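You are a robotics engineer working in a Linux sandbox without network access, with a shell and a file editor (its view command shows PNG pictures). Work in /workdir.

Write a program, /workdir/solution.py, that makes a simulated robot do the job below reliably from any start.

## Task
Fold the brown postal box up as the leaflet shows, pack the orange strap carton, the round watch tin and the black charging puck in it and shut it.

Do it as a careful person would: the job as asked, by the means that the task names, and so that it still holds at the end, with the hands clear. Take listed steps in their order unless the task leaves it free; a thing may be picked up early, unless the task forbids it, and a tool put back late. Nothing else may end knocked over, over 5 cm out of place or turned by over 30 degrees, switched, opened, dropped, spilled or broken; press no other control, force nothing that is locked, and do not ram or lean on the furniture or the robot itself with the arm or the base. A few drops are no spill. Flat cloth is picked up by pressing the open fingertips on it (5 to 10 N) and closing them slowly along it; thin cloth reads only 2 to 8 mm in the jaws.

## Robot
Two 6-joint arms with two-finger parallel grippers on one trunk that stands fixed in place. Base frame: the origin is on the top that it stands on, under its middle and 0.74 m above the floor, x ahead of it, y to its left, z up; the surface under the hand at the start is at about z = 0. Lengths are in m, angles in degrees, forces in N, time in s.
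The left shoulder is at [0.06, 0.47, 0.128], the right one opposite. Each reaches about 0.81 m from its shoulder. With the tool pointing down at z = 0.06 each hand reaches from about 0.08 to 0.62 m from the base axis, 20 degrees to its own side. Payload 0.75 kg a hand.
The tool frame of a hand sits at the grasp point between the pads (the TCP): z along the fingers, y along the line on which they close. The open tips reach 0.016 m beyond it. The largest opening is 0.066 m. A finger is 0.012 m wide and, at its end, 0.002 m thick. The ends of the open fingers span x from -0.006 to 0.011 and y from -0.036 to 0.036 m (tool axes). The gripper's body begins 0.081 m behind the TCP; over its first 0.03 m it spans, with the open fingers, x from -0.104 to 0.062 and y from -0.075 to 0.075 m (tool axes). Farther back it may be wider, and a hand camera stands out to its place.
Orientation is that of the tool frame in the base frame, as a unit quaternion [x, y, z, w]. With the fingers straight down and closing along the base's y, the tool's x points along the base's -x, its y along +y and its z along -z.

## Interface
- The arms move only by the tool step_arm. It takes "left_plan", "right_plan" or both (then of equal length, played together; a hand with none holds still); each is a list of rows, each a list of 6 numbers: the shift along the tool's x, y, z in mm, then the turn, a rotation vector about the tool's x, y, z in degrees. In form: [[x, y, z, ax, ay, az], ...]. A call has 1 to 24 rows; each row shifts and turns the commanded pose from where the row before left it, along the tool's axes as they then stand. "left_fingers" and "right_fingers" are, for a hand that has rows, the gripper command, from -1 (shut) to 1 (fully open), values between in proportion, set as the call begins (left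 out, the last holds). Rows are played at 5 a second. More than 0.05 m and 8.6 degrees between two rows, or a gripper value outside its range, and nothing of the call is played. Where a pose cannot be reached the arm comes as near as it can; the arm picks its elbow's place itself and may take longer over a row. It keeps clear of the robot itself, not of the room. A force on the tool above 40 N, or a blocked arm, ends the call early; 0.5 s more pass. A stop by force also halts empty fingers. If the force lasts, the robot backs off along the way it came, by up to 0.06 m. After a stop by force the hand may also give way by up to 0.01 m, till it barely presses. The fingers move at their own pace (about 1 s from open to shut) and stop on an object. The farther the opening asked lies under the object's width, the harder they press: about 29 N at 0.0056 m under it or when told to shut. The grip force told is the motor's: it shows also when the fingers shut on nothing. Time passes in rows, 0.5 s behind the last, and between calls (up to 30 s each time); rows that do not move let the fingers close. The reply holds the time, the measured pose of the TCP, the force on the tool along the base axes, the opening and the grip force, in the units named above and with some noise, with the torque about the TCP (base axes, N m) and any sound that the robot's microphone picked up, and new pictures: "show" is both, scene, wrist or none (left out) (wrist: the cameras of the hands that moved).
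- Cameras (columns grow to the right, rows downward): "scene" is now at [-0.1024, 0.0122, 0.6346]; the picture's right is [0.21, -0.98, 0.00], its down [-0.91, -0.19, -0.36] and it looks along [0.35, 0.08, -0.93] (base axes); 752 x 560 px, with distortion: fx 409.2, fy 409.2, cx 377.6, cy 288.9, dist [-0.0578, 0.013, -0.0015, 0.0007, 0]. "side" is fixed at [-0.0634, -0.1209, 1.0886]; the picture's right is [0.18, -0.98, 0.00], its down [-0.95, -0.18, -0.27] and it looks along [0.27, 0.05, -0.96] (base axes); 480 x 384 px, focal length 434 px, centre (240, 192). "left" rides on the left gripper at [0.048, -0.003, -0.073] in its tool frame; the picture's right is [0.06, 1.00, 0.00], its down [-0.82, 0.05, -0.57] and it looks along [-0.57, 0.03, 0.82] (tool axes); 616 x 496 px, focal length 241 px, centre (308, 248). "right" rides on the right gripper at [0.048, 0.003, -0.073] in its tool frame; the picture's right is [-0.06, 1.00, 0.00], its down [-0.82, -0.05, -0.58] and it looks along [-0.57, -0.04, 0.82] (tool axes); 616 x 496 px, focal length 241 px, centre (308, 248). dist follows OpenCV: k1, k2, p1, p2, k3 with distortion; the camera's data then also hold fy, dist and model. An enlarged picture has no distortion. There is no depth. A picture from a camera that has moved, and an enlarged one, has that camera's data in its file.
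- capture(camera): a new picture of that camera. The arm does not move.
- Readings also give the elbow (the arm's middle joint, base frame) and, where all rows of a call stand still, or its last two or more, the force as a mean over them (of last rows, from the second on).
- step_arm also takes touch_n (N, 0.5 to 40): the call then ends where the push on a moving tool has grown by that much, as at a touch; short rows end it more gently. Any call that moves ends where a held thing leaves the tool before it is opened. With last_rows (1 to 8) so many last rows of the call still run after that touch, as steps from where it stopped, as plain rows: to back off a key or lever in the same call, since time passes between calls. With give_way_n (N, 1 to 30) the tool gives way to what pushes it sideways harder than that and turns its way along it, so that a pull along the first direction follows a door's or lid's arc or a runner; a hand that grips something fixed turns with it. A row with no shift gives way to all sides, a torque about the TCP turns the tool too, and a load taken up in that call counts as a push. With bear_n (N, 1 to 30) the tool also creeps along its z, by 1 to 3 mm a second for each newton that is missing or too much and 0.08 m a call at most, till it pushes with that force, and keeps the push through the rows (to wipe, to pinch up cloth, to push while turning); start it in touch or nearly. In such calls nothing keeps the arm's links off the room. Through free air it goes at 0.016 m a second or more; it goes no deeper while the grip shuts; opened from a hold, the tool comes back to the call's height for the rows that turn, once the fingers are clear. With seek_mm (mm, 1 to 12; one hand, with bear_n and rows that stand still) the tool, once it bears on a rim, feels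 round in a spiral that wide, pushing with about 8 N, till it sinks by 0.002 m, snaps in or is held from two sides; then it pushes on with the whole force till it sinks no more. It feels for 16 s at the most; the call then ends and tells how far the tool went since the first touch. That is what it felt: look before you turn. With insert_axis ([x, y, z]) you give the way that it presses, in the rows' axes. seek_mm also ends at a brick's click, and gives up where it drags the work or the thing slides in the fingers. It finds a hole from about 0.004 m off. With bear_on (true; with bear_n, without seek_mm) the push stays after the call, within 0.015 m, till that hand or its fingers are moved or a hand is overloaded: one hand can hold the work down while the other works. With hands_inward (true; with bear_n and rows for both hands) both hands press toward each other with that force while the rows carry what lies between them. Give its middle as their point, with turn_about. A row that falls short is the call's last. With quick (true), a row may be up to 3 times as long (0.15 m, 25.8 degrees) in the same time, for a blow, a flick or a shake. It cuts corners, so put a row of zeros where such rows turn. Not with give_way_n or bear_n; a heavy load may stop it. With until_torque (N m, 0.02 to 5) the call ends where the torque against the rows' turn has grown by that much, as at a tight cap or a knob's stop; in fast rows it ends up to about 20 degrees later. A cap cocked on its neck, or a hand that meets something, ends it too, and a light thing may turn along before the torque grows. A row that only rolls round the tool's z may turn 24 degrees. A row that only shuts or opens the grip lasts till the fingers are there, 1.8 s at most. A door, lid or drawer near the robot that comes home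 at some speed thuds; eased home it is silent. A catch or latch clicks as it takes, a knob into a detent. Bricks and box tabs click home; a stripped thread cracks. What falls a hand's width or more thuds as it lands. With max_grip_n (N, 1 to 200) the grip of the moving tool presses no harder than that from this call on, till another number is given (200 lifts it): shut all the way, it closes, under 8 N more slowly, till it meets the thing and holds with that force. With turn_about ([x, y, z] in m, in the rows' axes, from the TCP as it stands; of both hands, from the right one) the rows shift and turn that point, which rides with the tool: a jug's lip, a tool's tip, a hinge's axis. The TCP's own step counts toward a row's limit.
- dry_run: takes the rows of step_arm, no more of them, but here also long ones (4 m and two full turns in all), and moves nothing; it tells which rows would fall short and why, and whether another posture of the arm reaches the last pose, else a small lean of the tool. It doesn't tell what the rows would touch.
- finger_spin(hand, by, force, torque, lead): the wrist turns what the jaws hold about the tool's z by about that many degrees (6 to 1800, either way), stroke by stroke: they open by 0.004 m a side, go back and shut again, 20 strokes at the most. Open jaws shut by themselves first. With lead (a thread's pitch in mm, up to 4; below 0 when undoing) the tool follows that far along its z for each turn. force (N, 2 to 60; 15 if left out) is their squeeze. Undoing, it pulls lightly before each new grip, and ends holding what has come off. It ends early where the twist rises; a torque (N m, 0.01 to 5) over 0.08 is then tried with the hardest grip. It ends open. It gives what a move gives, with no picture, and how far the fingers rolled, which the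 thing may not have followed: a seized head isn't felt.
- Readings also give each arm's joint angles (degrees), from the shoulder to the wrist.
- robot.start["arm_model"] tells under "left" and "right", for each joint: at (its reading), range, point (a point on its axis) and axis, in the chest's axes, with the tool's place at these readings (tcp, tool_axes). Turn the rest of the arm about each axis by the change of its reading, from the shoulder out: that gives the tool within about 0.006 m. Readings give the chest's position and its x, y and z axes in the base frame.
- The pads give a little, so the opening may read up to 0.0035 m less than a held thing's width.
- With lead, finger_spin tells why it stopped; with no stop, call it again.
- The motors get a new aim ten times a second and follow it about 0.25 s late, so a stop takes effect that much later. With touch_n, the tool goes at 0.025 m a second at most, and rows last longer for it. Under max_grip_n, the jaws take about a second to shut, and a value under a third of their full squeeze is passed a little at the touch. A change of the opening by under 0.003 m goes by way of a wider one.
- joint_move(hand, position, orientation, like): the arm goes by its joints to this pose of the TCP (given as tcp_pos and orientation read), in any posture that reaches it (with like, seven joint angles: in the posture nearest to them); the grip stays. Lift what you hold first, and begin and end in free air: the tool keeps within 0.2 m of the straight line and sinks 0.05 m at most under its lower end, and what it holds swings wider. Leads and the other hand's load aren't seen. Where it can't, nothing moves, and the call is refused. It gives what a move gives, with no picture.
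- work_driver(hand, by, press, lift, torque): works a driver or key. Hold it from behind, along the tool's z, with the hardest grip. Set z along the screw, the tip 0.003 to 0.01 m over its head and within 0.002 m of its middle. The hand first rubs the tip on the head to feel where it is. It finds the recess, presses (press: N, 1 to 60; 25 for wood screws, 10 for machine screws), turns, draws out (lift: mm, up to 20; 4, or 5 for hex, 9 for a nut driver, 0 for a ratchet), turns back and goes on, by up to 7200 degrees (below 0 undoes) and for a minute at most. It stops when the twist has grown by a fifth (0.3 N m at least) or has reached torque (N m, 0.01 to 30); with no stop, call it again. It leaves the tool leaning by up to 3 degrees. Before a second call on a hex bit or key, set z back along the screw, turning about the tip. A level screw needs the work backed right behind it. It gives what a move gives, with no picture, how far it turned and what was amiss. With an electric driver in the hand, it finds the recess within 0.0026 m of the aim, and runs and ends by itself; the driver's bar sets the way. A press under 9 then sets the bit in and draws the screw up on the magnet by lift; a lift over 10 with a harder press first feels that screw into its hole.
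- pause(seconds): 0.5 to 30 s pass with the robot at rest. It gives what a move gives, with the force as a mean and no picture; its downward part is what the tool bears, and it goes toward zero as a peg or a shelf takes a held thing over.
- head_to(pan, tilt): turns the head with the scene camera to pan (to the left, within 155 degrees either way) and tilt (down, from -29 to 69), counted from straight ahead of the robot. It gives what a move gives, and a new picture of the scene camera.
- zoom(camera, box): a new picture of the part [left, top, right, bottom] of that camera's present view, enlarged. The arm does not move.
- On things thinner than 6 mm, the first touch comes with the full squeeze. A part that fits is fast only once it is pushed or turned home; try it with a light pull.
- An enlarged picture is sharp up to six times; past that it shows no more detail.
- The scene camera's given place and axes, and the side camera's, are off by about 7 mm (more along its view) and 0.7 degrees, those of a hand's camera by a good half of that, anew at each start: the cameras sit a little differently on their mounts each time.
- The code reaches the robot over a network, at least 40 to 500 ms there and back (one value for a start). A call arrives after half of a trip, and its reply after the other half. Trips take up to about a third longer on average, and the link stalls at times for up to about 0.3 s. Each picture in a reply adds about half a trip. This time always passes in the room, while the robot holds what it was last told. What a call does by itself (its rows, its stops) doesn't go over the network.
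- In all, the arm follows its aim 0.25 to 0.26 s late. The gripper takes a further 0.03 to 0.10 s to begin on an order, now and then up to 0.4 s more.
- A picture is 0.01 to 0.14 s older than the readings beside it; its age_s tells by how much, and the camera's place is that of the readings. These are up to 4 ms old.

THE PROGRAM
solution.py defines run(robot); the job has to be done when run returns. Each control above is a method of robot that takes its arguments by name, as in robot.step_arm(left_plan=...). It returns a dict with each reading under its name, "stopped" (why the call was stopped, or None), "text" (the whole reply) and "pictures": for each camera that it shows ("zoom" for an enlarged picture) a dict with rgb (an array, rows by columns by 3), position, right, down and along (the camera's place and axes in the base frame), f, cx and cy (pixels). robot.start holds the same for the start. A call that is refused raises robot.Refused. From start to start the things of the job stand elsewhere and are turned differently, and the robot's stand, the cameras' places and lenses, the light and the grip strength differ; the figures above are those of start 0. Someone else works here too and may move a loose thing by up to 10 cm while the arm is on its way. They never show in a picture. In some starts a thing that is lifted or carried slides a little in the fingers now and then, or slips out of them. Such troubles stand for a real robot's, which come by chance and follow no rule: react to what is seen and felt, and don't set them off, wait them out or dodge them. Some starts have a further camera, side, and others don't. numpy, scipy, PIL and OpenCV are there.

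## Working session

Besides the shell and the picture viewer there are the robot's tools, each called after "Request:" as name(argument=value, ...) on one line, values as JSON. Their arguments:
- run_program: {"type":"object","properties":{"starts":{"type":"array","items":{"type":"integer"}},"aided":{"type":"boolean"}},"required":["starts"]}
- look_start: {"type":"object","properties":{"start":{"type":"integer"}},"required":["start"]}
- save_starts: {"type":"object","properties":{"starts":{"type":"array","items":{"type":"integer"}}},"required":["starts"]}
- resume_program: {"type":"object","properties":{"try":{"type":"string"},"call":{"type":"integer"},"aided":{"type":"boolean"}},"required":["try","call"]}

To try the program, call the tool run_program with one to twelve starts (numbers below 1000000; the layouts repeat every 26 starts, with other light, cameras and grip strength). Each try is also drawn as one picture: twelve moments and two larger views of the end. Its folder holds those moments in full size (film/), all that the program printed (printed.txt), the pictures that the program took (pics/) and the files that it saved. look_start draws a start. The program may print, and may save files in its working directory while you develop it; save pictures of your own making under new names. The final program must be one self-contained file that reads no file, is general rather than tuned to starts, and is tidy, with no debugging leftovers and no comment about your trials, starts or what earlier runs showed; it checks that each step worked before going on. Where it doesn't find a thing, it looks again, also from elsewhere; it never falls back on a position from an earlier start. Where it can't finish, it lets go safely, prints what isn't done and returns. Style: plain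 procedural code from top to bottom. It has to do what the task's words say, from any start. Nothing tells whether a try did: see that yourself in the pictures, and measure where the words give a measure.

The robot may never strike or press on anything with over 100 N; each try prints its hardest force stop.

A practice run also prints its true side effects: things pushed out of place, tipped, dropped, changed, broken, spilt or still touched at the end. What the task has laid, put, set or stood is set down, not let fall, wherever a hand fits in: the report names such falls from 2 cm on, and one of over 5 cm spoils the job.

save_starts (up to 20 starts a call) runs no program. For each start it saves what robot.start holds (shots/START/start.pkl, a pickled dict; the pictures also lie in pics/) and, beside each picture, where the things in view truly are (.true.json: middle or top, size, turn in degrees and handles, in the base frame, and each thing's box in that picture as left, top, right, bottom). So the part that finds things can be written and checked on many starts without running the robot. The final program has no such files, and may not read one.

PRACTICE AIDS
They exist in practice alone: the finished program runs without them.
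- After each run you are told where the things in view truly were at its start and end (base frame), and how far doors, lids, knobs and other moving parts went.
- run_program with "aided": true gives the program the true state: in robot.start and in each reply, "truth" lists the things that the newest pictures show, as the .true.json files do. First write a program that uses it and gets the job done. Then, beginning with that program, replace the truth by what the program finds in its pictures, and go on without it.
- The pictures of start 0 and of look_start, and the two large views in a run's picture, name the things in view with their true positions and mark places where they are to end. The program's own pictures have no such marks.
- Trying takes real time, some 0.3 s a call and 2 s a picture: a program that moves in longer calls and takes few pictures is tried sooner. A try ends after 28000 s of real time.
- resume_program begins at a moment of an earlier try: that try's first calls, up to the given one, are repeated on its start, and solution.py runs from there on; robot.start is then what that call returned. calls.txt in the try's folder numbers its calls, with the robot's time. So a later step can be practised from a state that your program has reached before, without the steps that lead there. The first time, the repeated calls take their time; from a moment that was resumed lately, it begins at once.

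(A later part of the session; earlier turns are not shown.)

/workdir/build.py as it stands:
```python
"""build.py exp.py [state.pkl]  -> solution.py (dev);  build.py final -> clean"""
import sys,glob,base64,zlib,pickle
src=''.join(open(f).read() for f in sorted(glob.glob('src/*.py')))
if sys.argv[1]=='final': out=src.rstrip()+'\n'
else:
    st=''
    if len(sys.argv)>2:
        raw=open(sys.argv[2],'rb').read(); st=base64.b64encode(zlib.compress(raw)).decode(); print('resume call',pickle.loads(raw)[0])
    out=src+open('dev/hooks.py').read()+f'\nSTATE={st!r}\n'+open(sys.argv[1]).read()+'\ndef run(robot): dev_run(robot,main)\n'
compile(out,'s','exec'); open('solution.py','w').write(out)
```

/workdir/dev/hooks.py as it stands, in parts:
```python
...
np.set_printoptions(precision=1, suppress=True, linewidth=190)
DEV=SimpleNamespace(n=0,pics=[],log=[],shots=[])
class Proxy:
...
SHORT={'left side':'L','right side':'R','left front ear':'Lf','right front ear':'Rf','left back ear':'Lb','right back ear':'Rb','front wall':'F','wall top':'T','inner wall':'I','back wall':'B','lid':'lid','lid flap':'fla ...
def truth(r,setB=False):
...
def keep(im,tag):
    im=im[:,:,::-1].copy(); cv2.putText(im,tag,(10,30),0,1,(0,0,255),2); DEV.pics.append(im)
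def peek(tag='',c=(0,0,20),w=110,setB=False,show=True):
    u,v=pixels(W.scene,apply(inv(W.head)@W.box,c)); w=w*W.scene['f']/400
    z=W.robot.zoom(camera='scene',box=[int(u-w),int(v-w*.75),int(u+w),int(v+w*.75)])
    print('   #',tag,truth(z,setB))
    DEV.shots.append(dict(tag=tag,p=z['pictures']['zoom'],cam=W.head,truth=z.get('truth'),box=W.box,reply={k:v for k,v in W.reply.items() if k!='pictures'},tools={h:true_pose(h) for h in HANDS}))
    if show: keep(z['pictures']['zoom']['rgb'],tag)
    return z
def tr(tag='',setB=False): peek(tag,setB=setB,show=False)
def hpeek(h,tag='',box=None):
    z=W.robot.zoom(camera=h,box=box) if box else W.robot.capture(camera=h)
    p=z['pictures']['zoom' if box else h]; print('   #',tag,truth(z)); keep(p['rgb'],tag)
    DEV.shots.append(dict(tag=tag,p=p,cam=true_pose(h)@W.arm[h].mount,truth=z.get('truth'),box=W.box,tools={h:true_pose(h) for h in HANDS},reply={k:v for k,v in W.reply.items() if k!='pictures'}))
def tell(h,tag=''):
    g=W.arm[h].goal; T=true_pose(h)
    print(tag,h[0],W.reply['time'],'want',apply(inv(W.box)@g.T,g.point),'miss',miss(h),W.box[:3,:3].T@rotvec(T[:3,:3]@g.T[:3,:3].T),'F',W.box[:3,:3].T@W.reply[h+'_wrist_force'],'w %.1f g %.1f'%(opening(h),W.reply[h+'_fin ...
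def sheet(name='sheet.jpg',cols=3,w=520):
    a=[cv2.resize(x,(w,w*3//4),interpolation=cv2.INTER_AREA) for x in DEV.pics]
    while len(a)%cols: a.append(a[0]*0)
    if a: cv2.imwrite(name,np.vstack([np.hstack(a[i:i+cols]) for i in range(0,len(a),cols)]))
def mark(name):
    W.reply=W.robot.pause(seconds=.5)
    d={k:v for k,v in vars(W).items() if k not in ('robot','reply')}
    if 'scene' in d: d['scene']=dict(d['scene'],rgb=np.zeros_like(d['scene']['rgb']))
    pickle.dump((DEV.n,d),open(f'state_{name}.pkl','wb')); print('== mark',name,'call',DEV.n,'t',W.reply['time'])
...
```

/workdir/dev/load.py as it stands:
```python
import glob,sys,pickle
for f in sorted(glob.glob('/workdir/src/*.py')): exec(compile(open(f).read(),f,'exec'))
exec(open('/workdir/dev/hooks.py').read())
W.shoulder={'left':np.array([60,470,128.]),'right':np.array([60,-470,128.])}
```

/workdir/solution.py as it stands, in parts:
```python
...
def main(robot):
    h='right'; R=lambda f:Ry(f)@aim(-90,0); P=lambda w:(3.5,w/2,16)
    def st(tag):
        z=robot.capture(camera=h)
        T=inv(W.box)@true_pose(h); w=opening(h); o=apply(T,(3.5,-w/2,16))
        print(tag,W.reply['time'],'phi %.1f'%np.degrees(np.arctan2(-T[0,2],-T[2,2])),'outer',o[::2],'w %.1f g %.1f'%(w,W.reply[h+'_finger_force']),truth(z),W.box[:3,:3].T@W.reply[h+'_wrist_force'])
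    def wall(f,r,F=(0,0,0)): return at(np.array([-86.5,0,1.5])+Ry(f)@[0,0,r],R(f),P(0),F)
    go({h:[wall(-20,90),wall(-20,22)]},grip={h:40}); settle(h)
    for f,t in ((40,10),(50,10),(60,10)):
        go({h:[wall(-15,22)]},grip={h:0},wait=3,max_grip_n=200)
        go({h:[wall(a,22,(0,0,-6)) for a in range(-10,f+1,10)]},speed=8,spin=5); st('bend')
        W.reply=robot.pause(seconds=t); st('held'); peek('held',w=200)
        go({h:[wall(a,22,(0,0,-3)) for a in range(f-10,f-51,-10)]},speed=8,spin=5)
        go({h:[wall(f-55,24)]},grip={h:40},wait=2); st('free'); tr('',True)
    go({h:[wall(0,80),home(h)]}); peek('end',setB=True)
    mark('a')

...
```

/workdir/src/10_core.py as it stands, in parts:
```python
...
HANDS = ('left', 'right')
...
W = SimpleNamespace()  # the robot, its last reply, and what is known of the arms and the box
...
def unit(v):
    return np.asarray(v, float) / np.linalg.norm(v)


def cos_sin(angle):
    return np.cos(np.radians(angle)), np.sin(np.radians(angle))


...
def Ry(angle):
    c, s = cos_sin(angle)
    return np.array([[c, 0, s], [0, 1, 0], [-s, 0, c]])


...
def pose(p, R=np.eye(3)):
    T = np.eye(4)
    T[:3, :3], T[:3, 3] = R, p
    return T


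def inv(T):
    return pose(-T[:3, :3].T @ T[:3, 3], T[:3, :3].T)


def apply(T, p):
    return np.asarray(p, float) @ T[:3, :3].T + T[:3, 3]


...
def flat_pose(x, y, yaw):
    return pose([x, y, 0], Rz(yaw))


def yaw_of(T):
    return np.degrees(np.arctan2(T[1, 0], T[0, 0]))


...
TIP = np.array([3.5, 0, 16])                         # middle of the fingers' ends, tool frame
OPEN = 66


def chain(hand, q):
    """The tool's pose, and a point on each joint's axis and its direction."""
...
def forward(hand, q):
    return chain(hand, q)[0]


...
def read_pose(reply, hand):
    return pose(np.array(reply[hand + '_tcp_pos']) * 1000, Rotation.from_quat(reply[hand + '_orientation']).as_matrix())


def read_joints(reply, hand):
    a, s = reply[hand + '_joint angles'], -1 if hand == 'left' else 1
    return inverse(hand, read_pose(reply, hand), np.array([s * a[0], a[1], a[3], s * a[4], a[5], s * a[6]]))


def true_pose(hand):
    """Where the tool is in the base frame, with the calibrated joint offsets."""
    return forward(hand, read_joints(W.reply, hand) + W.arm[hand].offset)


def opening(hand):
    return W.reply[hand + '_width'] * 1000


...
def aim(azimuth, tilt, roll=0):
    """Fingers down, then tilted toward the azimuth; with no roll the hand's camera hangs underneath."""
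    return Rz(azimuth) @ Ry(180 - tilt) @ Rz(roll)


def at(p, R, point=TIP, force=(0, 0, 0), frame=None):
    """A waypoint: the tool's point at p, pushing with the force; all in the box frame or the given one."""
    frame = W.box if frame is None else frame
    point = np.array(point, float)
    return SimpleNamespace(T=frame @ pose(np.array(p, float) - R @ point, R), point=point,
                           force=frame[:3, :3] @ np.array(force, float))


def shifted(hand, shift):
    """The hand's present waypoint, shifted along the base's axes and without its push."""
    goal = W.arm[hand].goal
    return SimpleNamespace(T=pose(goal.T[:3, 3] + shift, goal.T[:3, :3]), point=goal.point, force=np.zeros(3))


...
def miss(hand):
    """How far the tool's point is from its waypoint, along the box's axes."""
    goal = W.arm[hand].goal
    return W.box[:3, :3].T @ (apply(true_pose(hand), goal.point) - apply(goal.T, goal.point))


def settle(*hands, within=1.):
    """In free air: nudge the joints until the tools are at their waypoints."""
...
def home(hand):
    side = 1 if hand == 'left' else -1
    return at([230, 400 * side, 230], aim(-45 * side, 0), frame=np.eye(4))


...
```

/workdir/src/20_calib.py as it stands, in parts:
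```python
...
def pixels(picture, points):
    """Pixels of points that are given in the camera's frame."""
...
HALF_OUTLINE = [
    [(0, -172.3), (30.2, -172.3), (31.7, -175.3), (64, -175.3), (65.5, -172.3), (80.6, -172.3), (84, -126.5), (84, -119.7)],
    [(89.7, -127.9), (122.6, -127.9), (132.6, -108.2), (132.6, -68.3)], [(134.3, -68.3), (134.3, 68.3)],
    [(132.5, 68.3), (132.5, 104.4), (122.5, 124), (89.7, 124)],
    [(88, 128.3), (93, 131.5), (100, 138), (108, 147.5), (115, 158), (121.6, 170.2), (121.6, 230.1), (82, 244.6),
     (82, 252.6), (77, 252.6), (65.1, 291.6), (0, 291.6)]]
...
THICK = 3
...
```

View /workdir/v/a.jpg

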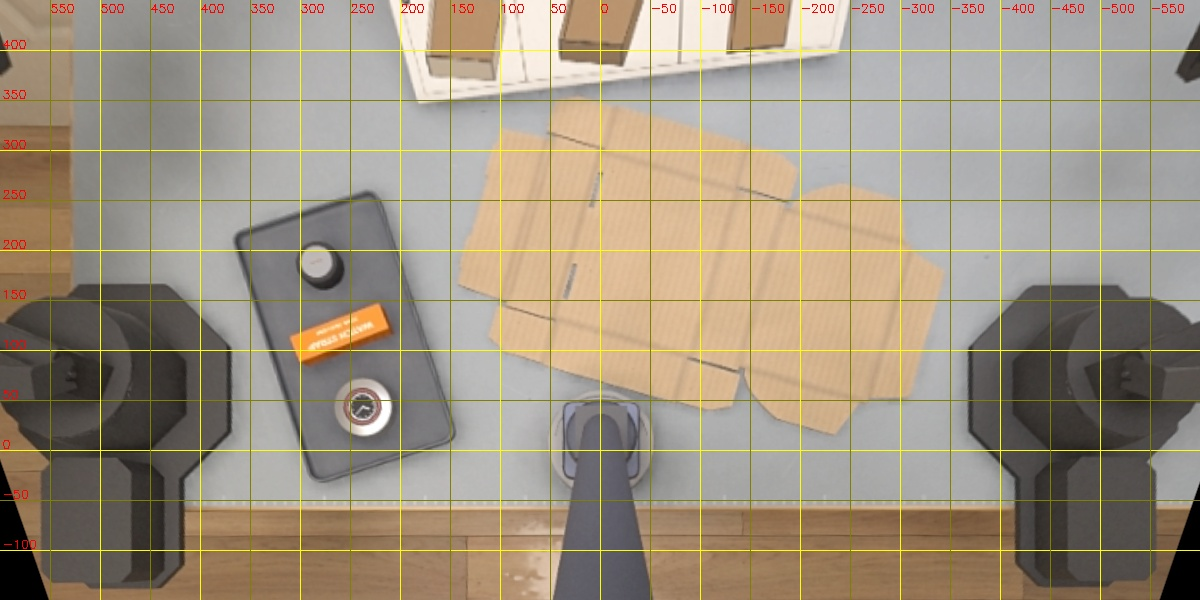

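```bash
cd /workdir && cat > src/30_box.py <<'EOF'

# ---------------------------------------------------------------- the box's model

def mirrored(half):
    return half + [(-x, y) for x, y in half[::-1]]


def make_panels():
    """Each panel's parent, a point on its hinge, the way it extends from there, and its outline when flat."""
    panels = {
        'floor': (None, None, None, mirrored([(86.5, -71.5), (86.5, 71.5)])),
        'front': ('floor', (0, -71.5), -Y, mirrored([(87.8, -119.7), (87.8, -71.5)])),
        'top': ('front', (0, -119.7), -Y, mirrored([(84, -126.5), (84, -119.7)])),
        'inner': ('top', (0, -126.5), -Y, mirrored([(80.6, -172.3), (84, -126.5)])),
        'back': ('floor', (0, 71.5), Y, mirrored([(86.4, 71.5), (86.4, 119.5)])),
        'lid': ('back', (0, 119.5), Y, mirrored([(82, 119.5), (82, 252.6)])),
        'flap': ('lid', (0, 252.6), Y, mirrored([(77, 252.6), (65.1, 291.6)]))}
    for s in (-1, 1):
        for name, parent, hinge, way, outline in [
                ('side', 'floor', (86.5, 0), s * X, [(86.5, -68.3), (134.3, -68.3), (134.3, 68.3), (86.5, 68.3)]),
                ('front ear', ('side', s), (86.5, -68.3), -Y, [(89.7, -68.3)] + HALF_OUTLINE[1]),
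                ('back ear', ('side', s), (86.5, 68.3), Y, HALF_OUTLINE[3] + [(89.7, 68.3)]),
                ('wing', 'lid', (81.7, 200), s * X, [(81.7, 126)] + HALF_OUTLINE[4][:8])]:
            panels[name, s] = (parent, (s * hinge[0], hinge[1]), way, [(s * x, y) for x, y in outline])
    return panels


PANELS = make_panels()


def flat_hinge(name):
    """A frame on the hinge of the flat panel: the panel lies along -x and folds up about y."""
    _, (x, y), way, _ = PANELS[name]
    return pose([x, y, THICK / 2], np.stack([-way, np.cross(way, Z), Z], 1))


def folded(name, angles):
    """What takes a panel's points from their flat places to their folded ones, in the box frame."""
    if name == 'floor':
        return np.eye(4)
    hinge = flat_hinge(name)
    return folded(PANELS[name][0], angles) @ hinge @ pose([0, 0, 0], Ry(angles[name])) @ inv(hinge)


def hinge_frame(name):
    """The hinge's frame as it now stands in the base frame, fixed to the panel's parent."""
    return W.box @ folded(PANELS[name][0], W.angle) @ flat_hinge(name)


def width_of(name):
    outline = np.array([[x, y, 0] for x, y in PANELS[name][3]])
    return -apply(inv(flat_hinge(name)), outline)[:, 0].min()
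EOF
cat > src/40_fold.py <<'EOF'

# ---------------------------------------------------------------- folding

def away(hand):
    """The azimuth in the box frame along which this hand reaches in: the front hand toward the lid."""
    return 90 if hand == W.front else -90


def rest(*hands, rise=60):
    """Take the hands straight up, and then out of the head camera's way."""
    go({hand: [shifted(hand, [0, 0, rise]), home(hand)] for hand in hands}, speed=30, spin=8)


def slide_box(x, y, swing, front_spot):
    """Press the fingertips of both hands on the card, and slide it to that place in front of the robot."""
    target = flat_pose(x, y * W.side, 90 + W.side * (90 + swing))
    spots = {W.front: [0, front_spot, THICK], W.back: [0, 175, THICK]}
    for _ in range(3):
        if max(np.linalg.norm(apply(target, p) - apply(W.box, p)) for p in spots.values()) < 9:
            return

        def finger(hand, frame, height=0, force=(0, 0, 0)):
            return at(spots[hand] + Z * height, aim(away(hand), 25), CORNER, force, frame)
        go({hand: [finger(hand, W.box, 110), finger(hand, W.box, 12)] for hand in HANDS}, speed=30,
           grip={hand: 50 for hand in HANDS})
        pull = {hand: 1.5 * target[:3, :3].T @ unit(apply(target, p) - apply(W.box, p)) for hand, p in spots.items()}
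        go({hand: [finger(hand, W.box), finger(hand, W.box, 0, -9 * Z), finger(hand, target, 0, pull[hand] - 9 * Z),
                   finger(hand, target, 0, -6 * Z), finger(hand, target, 6)] for hand in HANDS}, speed=7, spin=2)
        rest(*HANDS)
        W.box = target
        look()


def jaws(hand, name, along=0):
    """Waypoint makers for jaws that close across a hinge, leaning over its parent panel by the given angle."""
    frame = hinge_frame(name)
    reach = frame[:3, :3].T @ (frame[:3, 3] - W.shoulder[hand] + [60, 0, 0])
    sign = np.sign(reach[1])

    def by_inner_tip(x, z, lean, width, force=(0, 0, 0)):
        return at([x, along, z], Ry(lean) @ aim(90 * sign, 0), TIP - Y * sign * width / 2, force, frame)

    def by_middle(radius, lean, aside=0, force=(0, 0, 0)):
        return at(Ry(lean) @ [aside, along, radius], Ry(lean) @ aim(90 * sign, 0), TIP, force, frame)
    return by_inner_tip, by_middle


def pry_up(hand, name, lean, along=0, inside=6.5):
    """One fingertip presses on the card beside the hinge; the other grips the flat panel's edge and lifts it."""
    tip, _ = jaws(hand, name, along)
    span, top = width_of(name) + inside, THICK / 2
    wide, level = min(span + 12, OPEN), -np.degrees(2.65 / span)
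    press, push = np.array([0, 0, -26]), np.array([5, 0, -26])
    go({hand: [tip(inside, 100, level, wide), tip(inside, 10, level, wide)]}, speed=30, grip={hand: wide})
    settle(hand, within=1.5)
    go({hand: [tip(inside, top, level, wide), tip(inside, top, level, wide, press)]}, speed=3)
    go({hand: [tip(inside, top, level, span, press)]}, speed=1.5, grip={hand: span - 24}, wait=1, max_grip_n=7)
    trace(hand, 'pinched')
    go({hand: [tip(inside, top, 0, span, push)]}, spin=1.5)
    go({hand: [tip(inside, top, 10, span, push), tip(inside, top, lean, span - 2, push)]}, spin=2.5, max_grip_n=13)
    trace(hand, 'lifted')
    go({hand: [tip(inside - 4, top, lean, span - 8, .55 * press)]}, wait=15)
    go({hand: [tip(inside + 2, top + 4, lean, OPEN)]}, speed=3, grip={hand: OPEN}, max_grip_n=200)
    go({hand: [tip(inside + 2, 35, lean, OPEN)]}, speed=15)


def crease(hand, name, angle, along=0):
    """Take a raised panel flat between the jaws, bend it far over, and hold it there while the crease sets."""
    _, middle = jaws(hand, name, along)
    width, now = width_of(name), W.angle[name]
    lean = max(now - 90, -20)
    c, s = cos_sin(90 + lean - now)
    outer, inner = -width * s - 8, -15 * s / c + 10
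    aside, press = (outer + inner) / 2, (0, 0, -6)
    go({hand: [middle(90, lean, aside), middle(45, lean, aside)]}, speed=30, grip={hand: inner - outer})
    settle(hand, within=2)
    go({hand: [middle(15, lean, aside)]}, speed=8)
    trace(hand, 'astride')
    go({hand: [middle(17, lean, 0, press)]}, speed=4, grip={hand: 0}, wait=3)
    trace(hand, 'shut')
    go({hand: [middle(19, a, 0, press) for a in np.linspace(lean, angle - 90, 8)]}, speed=7, spin=5, wait=25)
    trace(hand, 'over')
    go({hand: [middle(19, a, 0, (0, 0, -3)) for a in np.linspace(angle - 90, -5, 6)]}, speed=7, spin=5)
    go({hand: [middle(21, -5)]}, grip={hand: 24}, wait=2)
    rest(hand)
EOF
python3 - <<'EOF'
s=open('src/10_core.py').read()
s=s.replace("OPEN = 66\n","CORNER = np.array([8.7, 0, 16])                      # their corner on the camera's side\nOPEN = 66\n")
open('src/10_core.py','w').write(s)
s=open('dev/hooks.py').read()
s=s.replace("def sheet(",'''NAMES={'left side':('side',-1),'right side':('side',1),'left front ear':('front ear',-1),'right front ear':('front ear',1),'left back ear':('back ear',-1),'right back ear':('back ear',1),'front wall':'front','wall top':'top','inner wall':'inner','back wall':'back','lid':'lid','lid flap':'flap','left lid wing':('wing',-1),'right lid wing':('wing',1)}
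def angs(a): return ' '.join('%s=%.0f'%(SHORT[k],a[v]) for k,v in NAMES.items() if abs(a.get(v,0))>1.5)
def get_truth(show=None):
    """merged truth from a few zooms"""
    t={}; first=None
    for c,w in (((0,50,20),250),((0,-100,20),60),((0,210,40),70),((0,60,20),70)):
        u,v=pixels(W.scene,apply(inv(W.head)@W.box,c)); w=w*W.scene['f']/400
        z=W.robot.zoom(camera='scene',box=[int(max(0,u-w)),int(max(0,v-w*.75)),int(min(752,u+w)),int(min(560,v+w*.75))])
        first=first or z
        t.update({x['name']:x for x in z.get('truth',[])})
        if all('brown postal box '+k in t for k in NAMES) and 'brown postal box' in t: break
    a={v:t['brown postal box '+k]['now'] for k,v in NAMES.items() if 'brown postal box '+k in t}
    b=t.get('brown postal box'); B=None
    if b:
        B=flat_pose(b['centre'][0]*1000,b['centre'][1]*1000,b['yaw'])
        if not hasattr(W,'gauge'): W.gauge=W.box@inv(B)
        B=W.gauge@B
    return B,a,t,first
def tlook(tag='',show=True):
    if DEV.fake: return
    B,a,t,z=get_truth(); D=inv(W.box)@B
    DEV.shots.append(dict(tag=tag,p=z['pictures']['zoom'],cam=W.head,tbox=B,tang=dict(a),box=W.box,ang=dict(W.angle),tools={h:true_pose(h) for h in HANDS},truth=t))
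    W.box=B; W.angle.update(a); b=t['brown postal box']
    print('LOOK',tag,W.reply['time'],'box %.0f,%.0f,%.0f moved %.0f,%.0f,%.0f'%(*B[:2,3],yaw_of(B)%360,*D[:2,3],yaw_of(D)),angs(a),'TILT %s'%b['tilt'] if b['tilt'] else '')
    if show: keep(z['pictures']['zoom']['rgb'],tag)
look=tlook
def trace(h,tag,show=False):
    if DEV.fake or not DEV.trace: return
    z=W.robot.capture(camera=h)
    print('  ',tag,h[0],'miss',miss(h),'F',W.box[:3,:3].T@W.reply[h+'_wrist_force'],'w %.1f'%opening(h),truth(z))
    if show: keep(z['pictures'][h]['rgb'],tag)
def sheet(''')
s=s.replace("DEV=SimpleNamespace(n=0,","DEV=SimpleNamespace(fake=False,trace=True,n=0,")
s=s.replace("def mark(name):\n","def mark(name):\n    if DEV.fake: return\n")
s=s.replace("def peek(tag='',c=(0,0,20),w=110,setB=False,show=True):\n","def peek(tag='',c=(0,0,20),w=110,setB=False,show=True):\n    if DEV.fake: return\n")
s=s.replace("def hpeek(h,tag='',box=None):\n","def hpeek(h,tag='',box=None):\n    if DEV.fake: return\n")
open('dev/hooks.py','w').write(s)
EOF
cat > dev/dry.py <<'EOF'
"""python3 dev/dry.py state.pkl : run exp.py's main with a fake robot; report limits and clearances per source line"""
exec(open('/workdir/dev/load.py').read())
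import inspect
from scipy.spatial import cKDTree
DEV.fake=True
n,d=pickle.load(open(sys.argv[1],'rb')); vars(W).update(d)
for h in HANDS: W.arm[h].bias[:]=0
def boxpts(x,y,z,g=8):
    ax=[np.linspace(a,b,max(2,int((b-a)/g)+1)) for a,b in (x,y,z)]; P=np.stack(np.meshgrid(*ax,indexing='ij'),-1); m=np.ones(P.shape[:3],bool); m[1:-1,1:-1,1:-1]=False; return P[m]
FIX=np.vstack([boxpts((-35,35),(-55,55),(-111,-78)),boxpts((-35,35),(-42,42),(-200,-111)),boxpts((35,62),(-18,18),(-95,-65)),boxpts((-104,-61),(-21,21),(-125,-85)),boxpts((-61,-35),(-15,15),(-125,-100))])
def fingers(w):
    return np.vstack([boxpts((-1.6-.17*d,8.7+.17*d),sorted((s*w/2,s*(w/2+2+.4*d))),(16-d,16-d+.01),5) for d in np.arange(0,95,5) for s in (-1,1)])
WID={h:66 for h in HANDS}; LOG={}
def cloud(h):
    a=W.arm[h]; T,p,_=chain(h,a.q+a.offset); f=apply(T,fingers(WID[h])); b=apply(T,FIX)
    return f,b,p
def panel_pts():
    out=[]
    for k,(_,_,_,o) in PANELS.items():
        o=np.array(o); g=np.stack(np.meshgrid(np.arange(o[:,0].min(),o[:,0].max()+1,6),np.arange(o[:,1].min(),o[:,1].max()+1,6)),-1).reshape(-1,2)
        g=np.array([p for p in g if cv2.pointPolygonTest(o.astype(np.float32),tuple(map(float,p)),True)>-1]); 
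        out.append((k,np.c_[g,np.full(len(g),1.5)]))
    return out
PP=panel_pts()
_nr=next_row; CNT=[0]
def next_row(h,goal):
    q0=W.arm[h].q.copy(); r=_nr(h,goal); a=W.arm[h]; CNT[0]+=1
    fr=[f for f in inspect.stack(0)[1:12] if f.function not in ('go','<dictcomp>','<listcomp>','settle','<module>')]
    key=(h,' < '.join('%s:%d'%(f.function,f.lineno) for f in fr[:3]))
    f,b,p=cloud(h); o=[x for x in HANDS if x!=h][0]; f2,b2,p2=cloud(o); al=np.vstack([f,b])
    lo=np.array([-175,-104,2,-175,-105,-175]);hi=np.array([175,70,178,175,126,175])
    card=np.vstack([apply(W.box@folded(k,W.angle),g) for k,g in PP])
    v=dict(lim=np.minimum(a.q-lo,hi-a.q).min(),sing=abs(a.q[4]),jump=-abs(a.q-q0).max()/r[1],ik=-np.linalg.norm(forward(h,a.q+a.offset)[:3,3]-goal.T[:3,3]),table=b[:,2].min(),
      hands=cKDTree(np.vstack([f2,b2])).query(al[::2])[0].min(),leaf=((312+al[:,2]*.577-al[:,0])*.866)[abs(al[:,1])<330].min(initial=999),
      post=(np.hypot(al[:,0]+al[:,2]*.16,al[:,1])-22).min(),card=cKDTree(card).query(b)[0].min(),base=min((np.hypot(*(al[al[:,2]<150][:,:2]-W.shoulder[x][:2]).T)-75).min(initial=999) for x in HANDS))
    L=LOG.setdefault(key,dict(v))
    for k in v: L[k]=min(L[k],v[k])
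    L['q']=a.q.copy()
    return r
class Fake:
    class Refused(Exception): pass
    t=0
    def rep(s):
        r={'stopped':None,'time':round(s.t,1),'text':''}
        for h in HANDS:
            q=W.arm[h].q; T=forward(h,q); sg=-1 if h=='left' else 1
            r.update({h+'_tcp_pos':T[:3,3]/1000,h+'_orientation':Rotation.from_matrix(T[:3,:3]).as_quat(),h+'_joint angles':[sg*q[0],q[1],0,q[2],sg*q[3],q[4],sg*q[5]],h+'_width':WID[h]/1000,h+'_wrist_force':np.zeros(3),h+'_finger_force':0})
        return r
    def step_arm(s,**k): s.t+=.8+.2*len(k.get('left_plan') or k['right_plan']); return s.rep()
    def pause(s,seconds): s.t+=seconds; return s.rep()
_go=go
def go(paths,*a,grip=None,**k):
    for h,w in (grip or {}).items():
        if w>WID[h] or not k.get('max_grip_n',200)<100: WID[h]=w
        else: WID[h]=w+22
    return _go(paths,*a,grip=grip,**k)
W.robot=Fake(); W.reply=W.robot.rep()
exec(compile(open(sys.argv[2] if len(sys.argv)>2 else '/workdir/exp.py').read(),'exp','exec'))
try: main(W.robot)
except Exception: print(traceback.format_exc()[-700:])
TH=dict(lim=6,sing=12,jump=-14,ik=-.5,table=12,hands=18,leaf=10,post=12,card=8,base=15)
for (h,k),L in LOG.items():
    bad={a:round(float(L[a])) for a in TH if L[a]<TH[a]}
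    if bad: print(h[0],k,bad,L['q'].round().astype(int).tolist())
print('time',W.robot.t)
EOF
cat > exp.py <<'EOF'
def dry(**k):
    if DEV.fake:
        for n,v in k.items(): W.angle[NAMES[{b:a for a,b in SHORT.items()}[n]]]=v
def main(robot):
    for h in HANDS: W.arm[h].bias[:]=0
    W.angle={k:0. for k in PANELS if k!='floor'}; W.side=1; W.front,W.back=HANDS
    look('start',False)
    slide_box(163,-76,2,-90)
    h=W.back
    pry_up(h,('side',1),50); rest(h); dry(R=24); look('pry')
    crease(h,('side',1),138); dry(R=82); look('crease')
    mark('s1')
    slide_box(138,-76,4,-90)
    pry_up(h,('side',-1),50); rest(h); dry(L=24); look('pry')
    crease(h,('side',-1),138); dry(L=82); look('crease')
    mark('s2')
EOF
time python3 dev/dry.py runs/009_start0/state_cal.pkl
```

```text
r crease:75 < main:11 {'post': -21} [103, 18, 104, -24, 64, 24]
r crease:77 < main:11 {'post': -21} [102, 21, 106, -25, 59, 25]
r crease:79 < main:11 {'post': -19} [99, 19, 107, -25, 59, 22]
r crease:81 < main:11 {'post': 0} [64, 33, 97, 40, 81, -44]
time 137.2
real	0m13.669s
user	0m13.487s
sys	0m0.163s
```

```bash
cd /workdir && ls && wc -l src/*.py dev/*.py build.py exp.py
```

```text
build.py
dev
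exp.py
pics
runs
shots
solution.py
src
start0
v
  290 src/10_core.py
  225 src/20_calib.py
   52 src/30_box.py
   85 src/40_fold.py
   42 dev/base.py
   65 dev/dry.py
   23 dev/geom.py
   96 dev/hooks.py
   27 dev/kin0.py
   43 dev/lib0.py
    4 dev/load.py
   22 dev/montage.py
   70 dev/move0.py
    9 dev/t.py
   26 dev/t1.py
   12 dev/t2.py
   13 dev/t3.py
   15 dev/t_cal.py
   53 dev/vis0.py
   10 build.py
   16 exp.py
 1198 total
```

```bash
cd /workdir && cat src/10_core.py
```

```text
"""Fold a postal box with two arms, pack three goods in it and shut it.

Lengths are in mm and angles in degrees. The box frame has its origin under the middle of the
floor panel, X across the box, Y from the double front wall to the lid's hinge, and Z up.
"""
from types import SimpleNamespace

import cv2
import numpy as np
from scipy.ndimage import gaussian_filter, map_coordinates
from scipy.optimize import least_squares
from scipy.spatial.transform import Rotation

HANDS = ('left', 'right')
X, Y, Z = np.eye(3)
W = SimpleNamespace()  # the robot, its last reply, and what is known of the arms and the box


class Failed(Exception):
    """A step of the job could not be done."""


# ---------------------------------------------------------------- geometry

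def unit(v):
    return np.asarray(v, float) / np.linalg.norm(v)


def cos_sin(angle):
    return np.cos(np.radians(angle)), np.sin(np.radians(angle))


def Rx(angle):
    c, s = cos_sin(angle)
    return np.array([[1, 0, 0], [0, c, -s], [0, s, c]])


def Ry(angle):
    c, s = cos_sin(angle)
    return np.array([[c, 0, s], [0, 1, 0], [-s, 0, c]])


def Rz(angle):
    c, s = cos_sin(angle)
    return np.array([[c, -s, 0], [s, c, 0], [0, 0, 1]])


def rotvec(R):
    return np.degrees(Rotation.from_matrix(R).as_rotvec())


def turn(vector):
    return cv2.Rodrigues(np.radians(np.asarray(vector, float)))[0]


def pose(p, R=np.eye(3)):
    T = np.eye(4)
    T[:3, :3], T[:3, 3] = R, p
    return T


def inv(T):
    return pose(-T[:3, :3].T @ T[:3, 3], T[:3, :3].T)


def apply(T, p):
    return np.asarray(p, float) @ T[:3, :3].T + T[:3, 3]


def twist(x):
    return pose(x[:3], turn(x[3:6]))


def flat_pose(x, y, yaw):
    return pose([x, y, 0], Rz(yaw))


def yaw_of(T):
    return np.degrees(np.arctan2(T[1, 0], T[0, 0]))


def wrap(angle):
    return (angle + 180) % 360 - 180


# ---------------------------------------------------------------- the arms' model

UPPER_ARM, ELBOW_OFFSET, FOREARM, HAND = 300, 59.55, 300, 199.7
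STIFFNESS = np.array([100, 330, 280, 40, 90, 20.])   # N m per radian
SAG = np.array([0, .16, .17, .5, .4, 0])             # degrees per N m of weight
FRICTION = np.array([.28, .1, .44, .18, .14, .3])    # degrees that a moving joint trails by
LOAD_FRICTION = np.array([0, .095, 0, 0, 0, 0])      # more of that per N m of weight
TIP = np.array([3.5, 0, 16])                         # middle of the fingers' ends, tool frame
CORNER = np.array([8.7, 0, 16])                      # their corner on the camera's side
OPEN = 66


def chain(hand, q):
    """The tool's pose, and a point on each joint's axis and its direction."""
    shoulder = W.shoulder[hand]
    R1 = Rz(q[0])
    R2 = R1 @ Ry(q[1])
    R3 = R2 @ Ry(q[2])
    R4 = R3 @ Rz(q[3])
    R5 = R4 @ Ry(q[4])
    R6 = R5 @ Rz(q[5])
    elbow = shoulder + R2 @ [ELBOW_OFFSET, 0, UPPER_ARM]
    wrist = elbow + R3[:, 2] * FOREARM
    points = np.array([shoulder, shoulder, elbow, wrist, wrist, wrist])
    axes = np.array([R1[:, 2], R1[:, 1], R1[:, 1], R3[:, 2], R4[:, 1], R5[:, 2]])
    return pose(wrist + R6[:, 2] * HAND, R6), points, axes


def forward(hand, q):
    return chain(hand, q)[0]


def inverse(hand, T, near):
    """The joint angles for a pose of the tool, in the posture nearest to the given angles."""
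    w = T[:3, 3] - T[:3, 2] * HAND - W.shoulder[hand]
    upper, bend = np.hypot(UPPER_ARM, ELBOW_OFFSET), np.arctan2(ELBOW_OFFSET, UPPER_ARM)
    elbow = np.arccos(np.clip((w @ w - upper ** 2 - FOREARM ** 2) / (2 * upper * FOREARM), -1, 1))
    lift = np.arctan2(np.hypot(*w[:2]), w[2]) - np.arctan2(FOREARM * np.sin(elbow), upper + FOREARM * np.cos(elbow))
    arm = np.degrees([np.arctan2(w[1], w[0]), lift - bend, elbow + bend])
    M = (Rz(arm[0]) @ Ry(arm[1] + arm[2])).T @ T[:3, :3]
    options = [np.r_[arm, np.degrees([np.arctan2(s * M[1, 2], s * M[0, 2]), s * np.arccos(np.clip(M[2, 2], -1, 1)),
                                      np.arctan2(s * M[2, 1], -s * M[2, 0])])] for s in (1, -1)]
    return min(options, key=lambda q: abs(q - near).sum())


def weight_torques(T, points, axes):
    masses = [(1, points[1] + .7 * (points[2] - points[1]), .79), (2, points[2] + .35 * (points[3] - points[2]), .32),
              (3, points[2] + .84 * (points[3] - points[2]), .41), (4, apply(T, [0, 0, -153]), .12),
              (5, apply(T, [-12, 0, -95]), .6)]
    torques = np.zeros(6)
    for joint, centre, mass in masses:
        torques[:joint + 1] -= np.cross(axes[:joint + 1], centre - points[:joint + 1])[:, 2] * 9.81 * mass / 1000
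    return torques


def read_pose(reply, hand):
    return pose(np.array(reply[hand + '_tcp_pos']) * 1000, Rotation.from_quat(reply[hand + '_orientation']).as_matrix())


def read_joints(reply, hand):
    a, s = reply[hand + '_joint angles'], -1 if hand == 'left' else 1
    return inverse(hand, read_pose(reply, hand), np.array([s * a[0], a[1], a[3], s * a[4], a[5], s * a[6]]))


def true_pose(hand):
    """Where the tool is in the base frame, with the calibrated joint offsets."""
    return forward(hand, read_joints(W.reply, hand) + W.arm[hand].offset)


def opening(hand):
    return W.reply[hand + '_width'] * 1000


# ---------------------------------------------------------------- moving

def aim(azimuth, tilt, roll=0):
    """Fingers down, then tilted toward the azimuth; with no roll the hand's camera hangs underneath."""
    return Rz(azimuth) @ Ry(180 - tilt) @ Rz(roll)


def at(p, R, point=TIP, force=(0, 0, 0), frame=None):
    """A waypoint: the tool's point at p, pushing with the force; all in the box frame or the given one."""
    frame = W.box if frame is None else frame
    point = np.array(point, float)
    return SimpleNamespace(T=frame @ pose(np.array(p, float) - R @ point, R), point=point,
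                           force=frame[:3, :3] @ np.array(force, float))


def shifted(hand, shift):
    """The hand's present waypoint, shifted along the base's axes and without its push."""
    goal = W.arm[hand].goal
    return SimpleNamespace(T=pose(goal.T[:3, 3] + shift, goal.T[:3, :3]), point=goal.point, force=np.zeros(3))


def between(a, b, t):
    R = a.T[:3, :3] @ turn(t * rotvec(a.T[:3, :3].T @ b.T[:3, :3]))
    p = apply(a.T, b.point) * (1 - t) + apply(b.T, b.point) * t
    return SimpleNamespace(T=pose(p - R @ b.point, R), point=b.point, force=a.force * (1 - t) + b.force * t)


def next_row(hand, goal):
    """The row that takes the tool to the goal: the command leads by the joints' sag, friction and spring."""
    arm = W.arm[hand]
    q = inverse(hand, goal.T, arm.q + arm.offset) - arm.offset
    arm.way = np.clip(arm.way + (q - arm.q) / .1, -1, 1)
    arm.q, arm.goal = q, goal
    T, points, axes = chain(hand, q)
    weight = weight_torques(T, points, axes)
    push = np.cross(axes, apply(T, goal.point) - points) @ goal.force / 1000
    lead = arm.bias - SAG * weight + (FRICTION + LOAD_FRICTION * abs(weight)) * arm.way + np.degrees(push / STIFFNESS)
    command = forward(hand, q + lead)
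    change = inv(arm.command) @ command
    arm.command = command
    row = np.r_[change[:3, 3], rotvec(change[:3, :3])]
    parts = int(max(np.linalg.norm(row[:3]) / 48, np.linalg.norm(row[3:]) / 8.4)) + 1
    return row, parts


def split_row(row, parts):
    step = turn(row[3:] / parts)
    return [[float(v) for v in np.r_[np.linalg.matrix_power(step.T, k) @ row[:3], row[3:]] / parts] for k in range(parts)]


def go(paths, speed=20, spin=6, grip=None, wait=0, **options):
    """Take each hand through its waypoints, all together, at most speed mm and spin degrees a row."""
    rows = {hand: [] for hand in paths}
    for i in range(max(map(len, paths.values()))):
        legs = {hand: (W.arm[hand].goal, path[min(i, len(path) - 1)]) for hand, path in paths.items()}
        count = int(np.ceil(max(max(np.linalg.norm(apply(a.T, b.point) - apply(b.T, b.point)) / speed,
                                    np.linalg.norm(rotvec(a.T[:3, :3].T @ b.T[:3, :3])) / spin,
                                    np.linalg.norm(a.force - b.force) / 3, 1) for a, b in legs.values())))
        ease = [count - .3] if i == max(map(len, paths.values())) - 1 and speed > 8 else []
        for k in [*range(1, count), *ease, count]:
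            steps = {hand: next_row(hand, between(a, b, k / count)) for hand, (a, b) in legs.items()}
            parts = max(parts for _, parts in steps.values())
            for hand, (row, _) in steps.items():
                rows[hand] += split_row(row, parts)
    play({hand: plan + [[0.] * 6] * wait for hand, plan in rows.items()}, grip, **options)


def play(rows, grip=None, **options):
    fingers = {hand + '_fingers': float(2 * width / OPEN - 1) for hand, width in (grip or {}).items()}
    for i in range(0, max(map(len, rows.values())), 24):
        W.reply = W.robot.step_arm(**{hand + '_plan': plan[i:i + 24] for hand, plan in rows.items()}, **fingers, **options)
        if W.reply['stopped']:
            raise Failed('the arm was stopped: ' + W.reply['stopped'])


def set_grip(hand, width):
    rows = 1 + int(abs(width - opening(hand)) / 15)
    play({hand: [[0.] * 6] * rows}, {hand: width})


def miss(hand):
    """How far the tool's point is from its waypoint, along the box's axes."""
    goal = W.arm[hand].goal
    return W.box[:3, :3].T @ (apply(true_pose(hand), goal.point) - apply(goal.T, goal.point))


def settle(*hands, within=1.):
    """In free air: nudge the joints until the tools are at their waypoints."""
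    for _ in range(4):
        off = [hand for hand in hands if np.linalg.norm(miss(hand)) > within]
        if not off:
            return
        for hand in off:
            arm = W.arm[hand]
            short = arm.q - read_joints(W.reply, hand)
            way = np.where(abs(short) > .04, np.sign(short), arm.way)
            arm.bias = np.clip(arm.bias + short * np.where(way * arm.way > .99, .8, .3), -.6, .6)
            arm.way = way
        go({hand: [W.arm[hand].goal] for hand in off}, wait=1)


def take_up(hand, command):
    """Begin anew from a known command."""
    arm = W.arm[hand]
    arm.command, arm.q, arm.way = command, read_joints(W.reply, hand), np.zeros(6)
    arm.goal = SimpleNamespace(T=true_pose(hand), point=TIP, force=np.zeros(3))


def resync(hand, T):
    """A short move by the joints in free air, after which the commanded pose is known exactly."""
    W.reply = W.robot.joint_move(hand=hand, position=(T[:3, 3] / 1000).tolist(),
                                 orientation=Rotation.from_matrix(T[:3, :3]).as_quat().tolist())
    take_up(hand, T)


def home(hand):
    side = 1 if hand == 'left' else -1
    return at([230, 400 * side, 230], aim(-45 * side, 0), frame=np.eye(4))


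def wake(robot):
    """Read the arms' data, and take both hands up and out of the head camera's way."""
    W.robot, W.reply, W.arm, W.shoulder = robot, robot.start, {}, {}
    for hand in HANDS:
        W.shoulder[hand] = (np.array(robot.start['arm_model'][hand]['point'][1]) + robot.start['chest position']) * 1000
        W.arm[hand] = SimpleNamespace(offset=np.zeros(6), bias=np.zeros(6), mount=None)
        take_up(hand, read_pose(robot.start, hand))
    back = {hand: min(0, 230 - W.arm[hand].goal.T[0, 3]) for hand in HANDS}
    go({hand: [shifted(hand, [back[hand], 0, 20]), home(hand)] for hand in HANDS}, speed=30)
    for hand in HANDS:
        resync(hand, home(hand).T)
```

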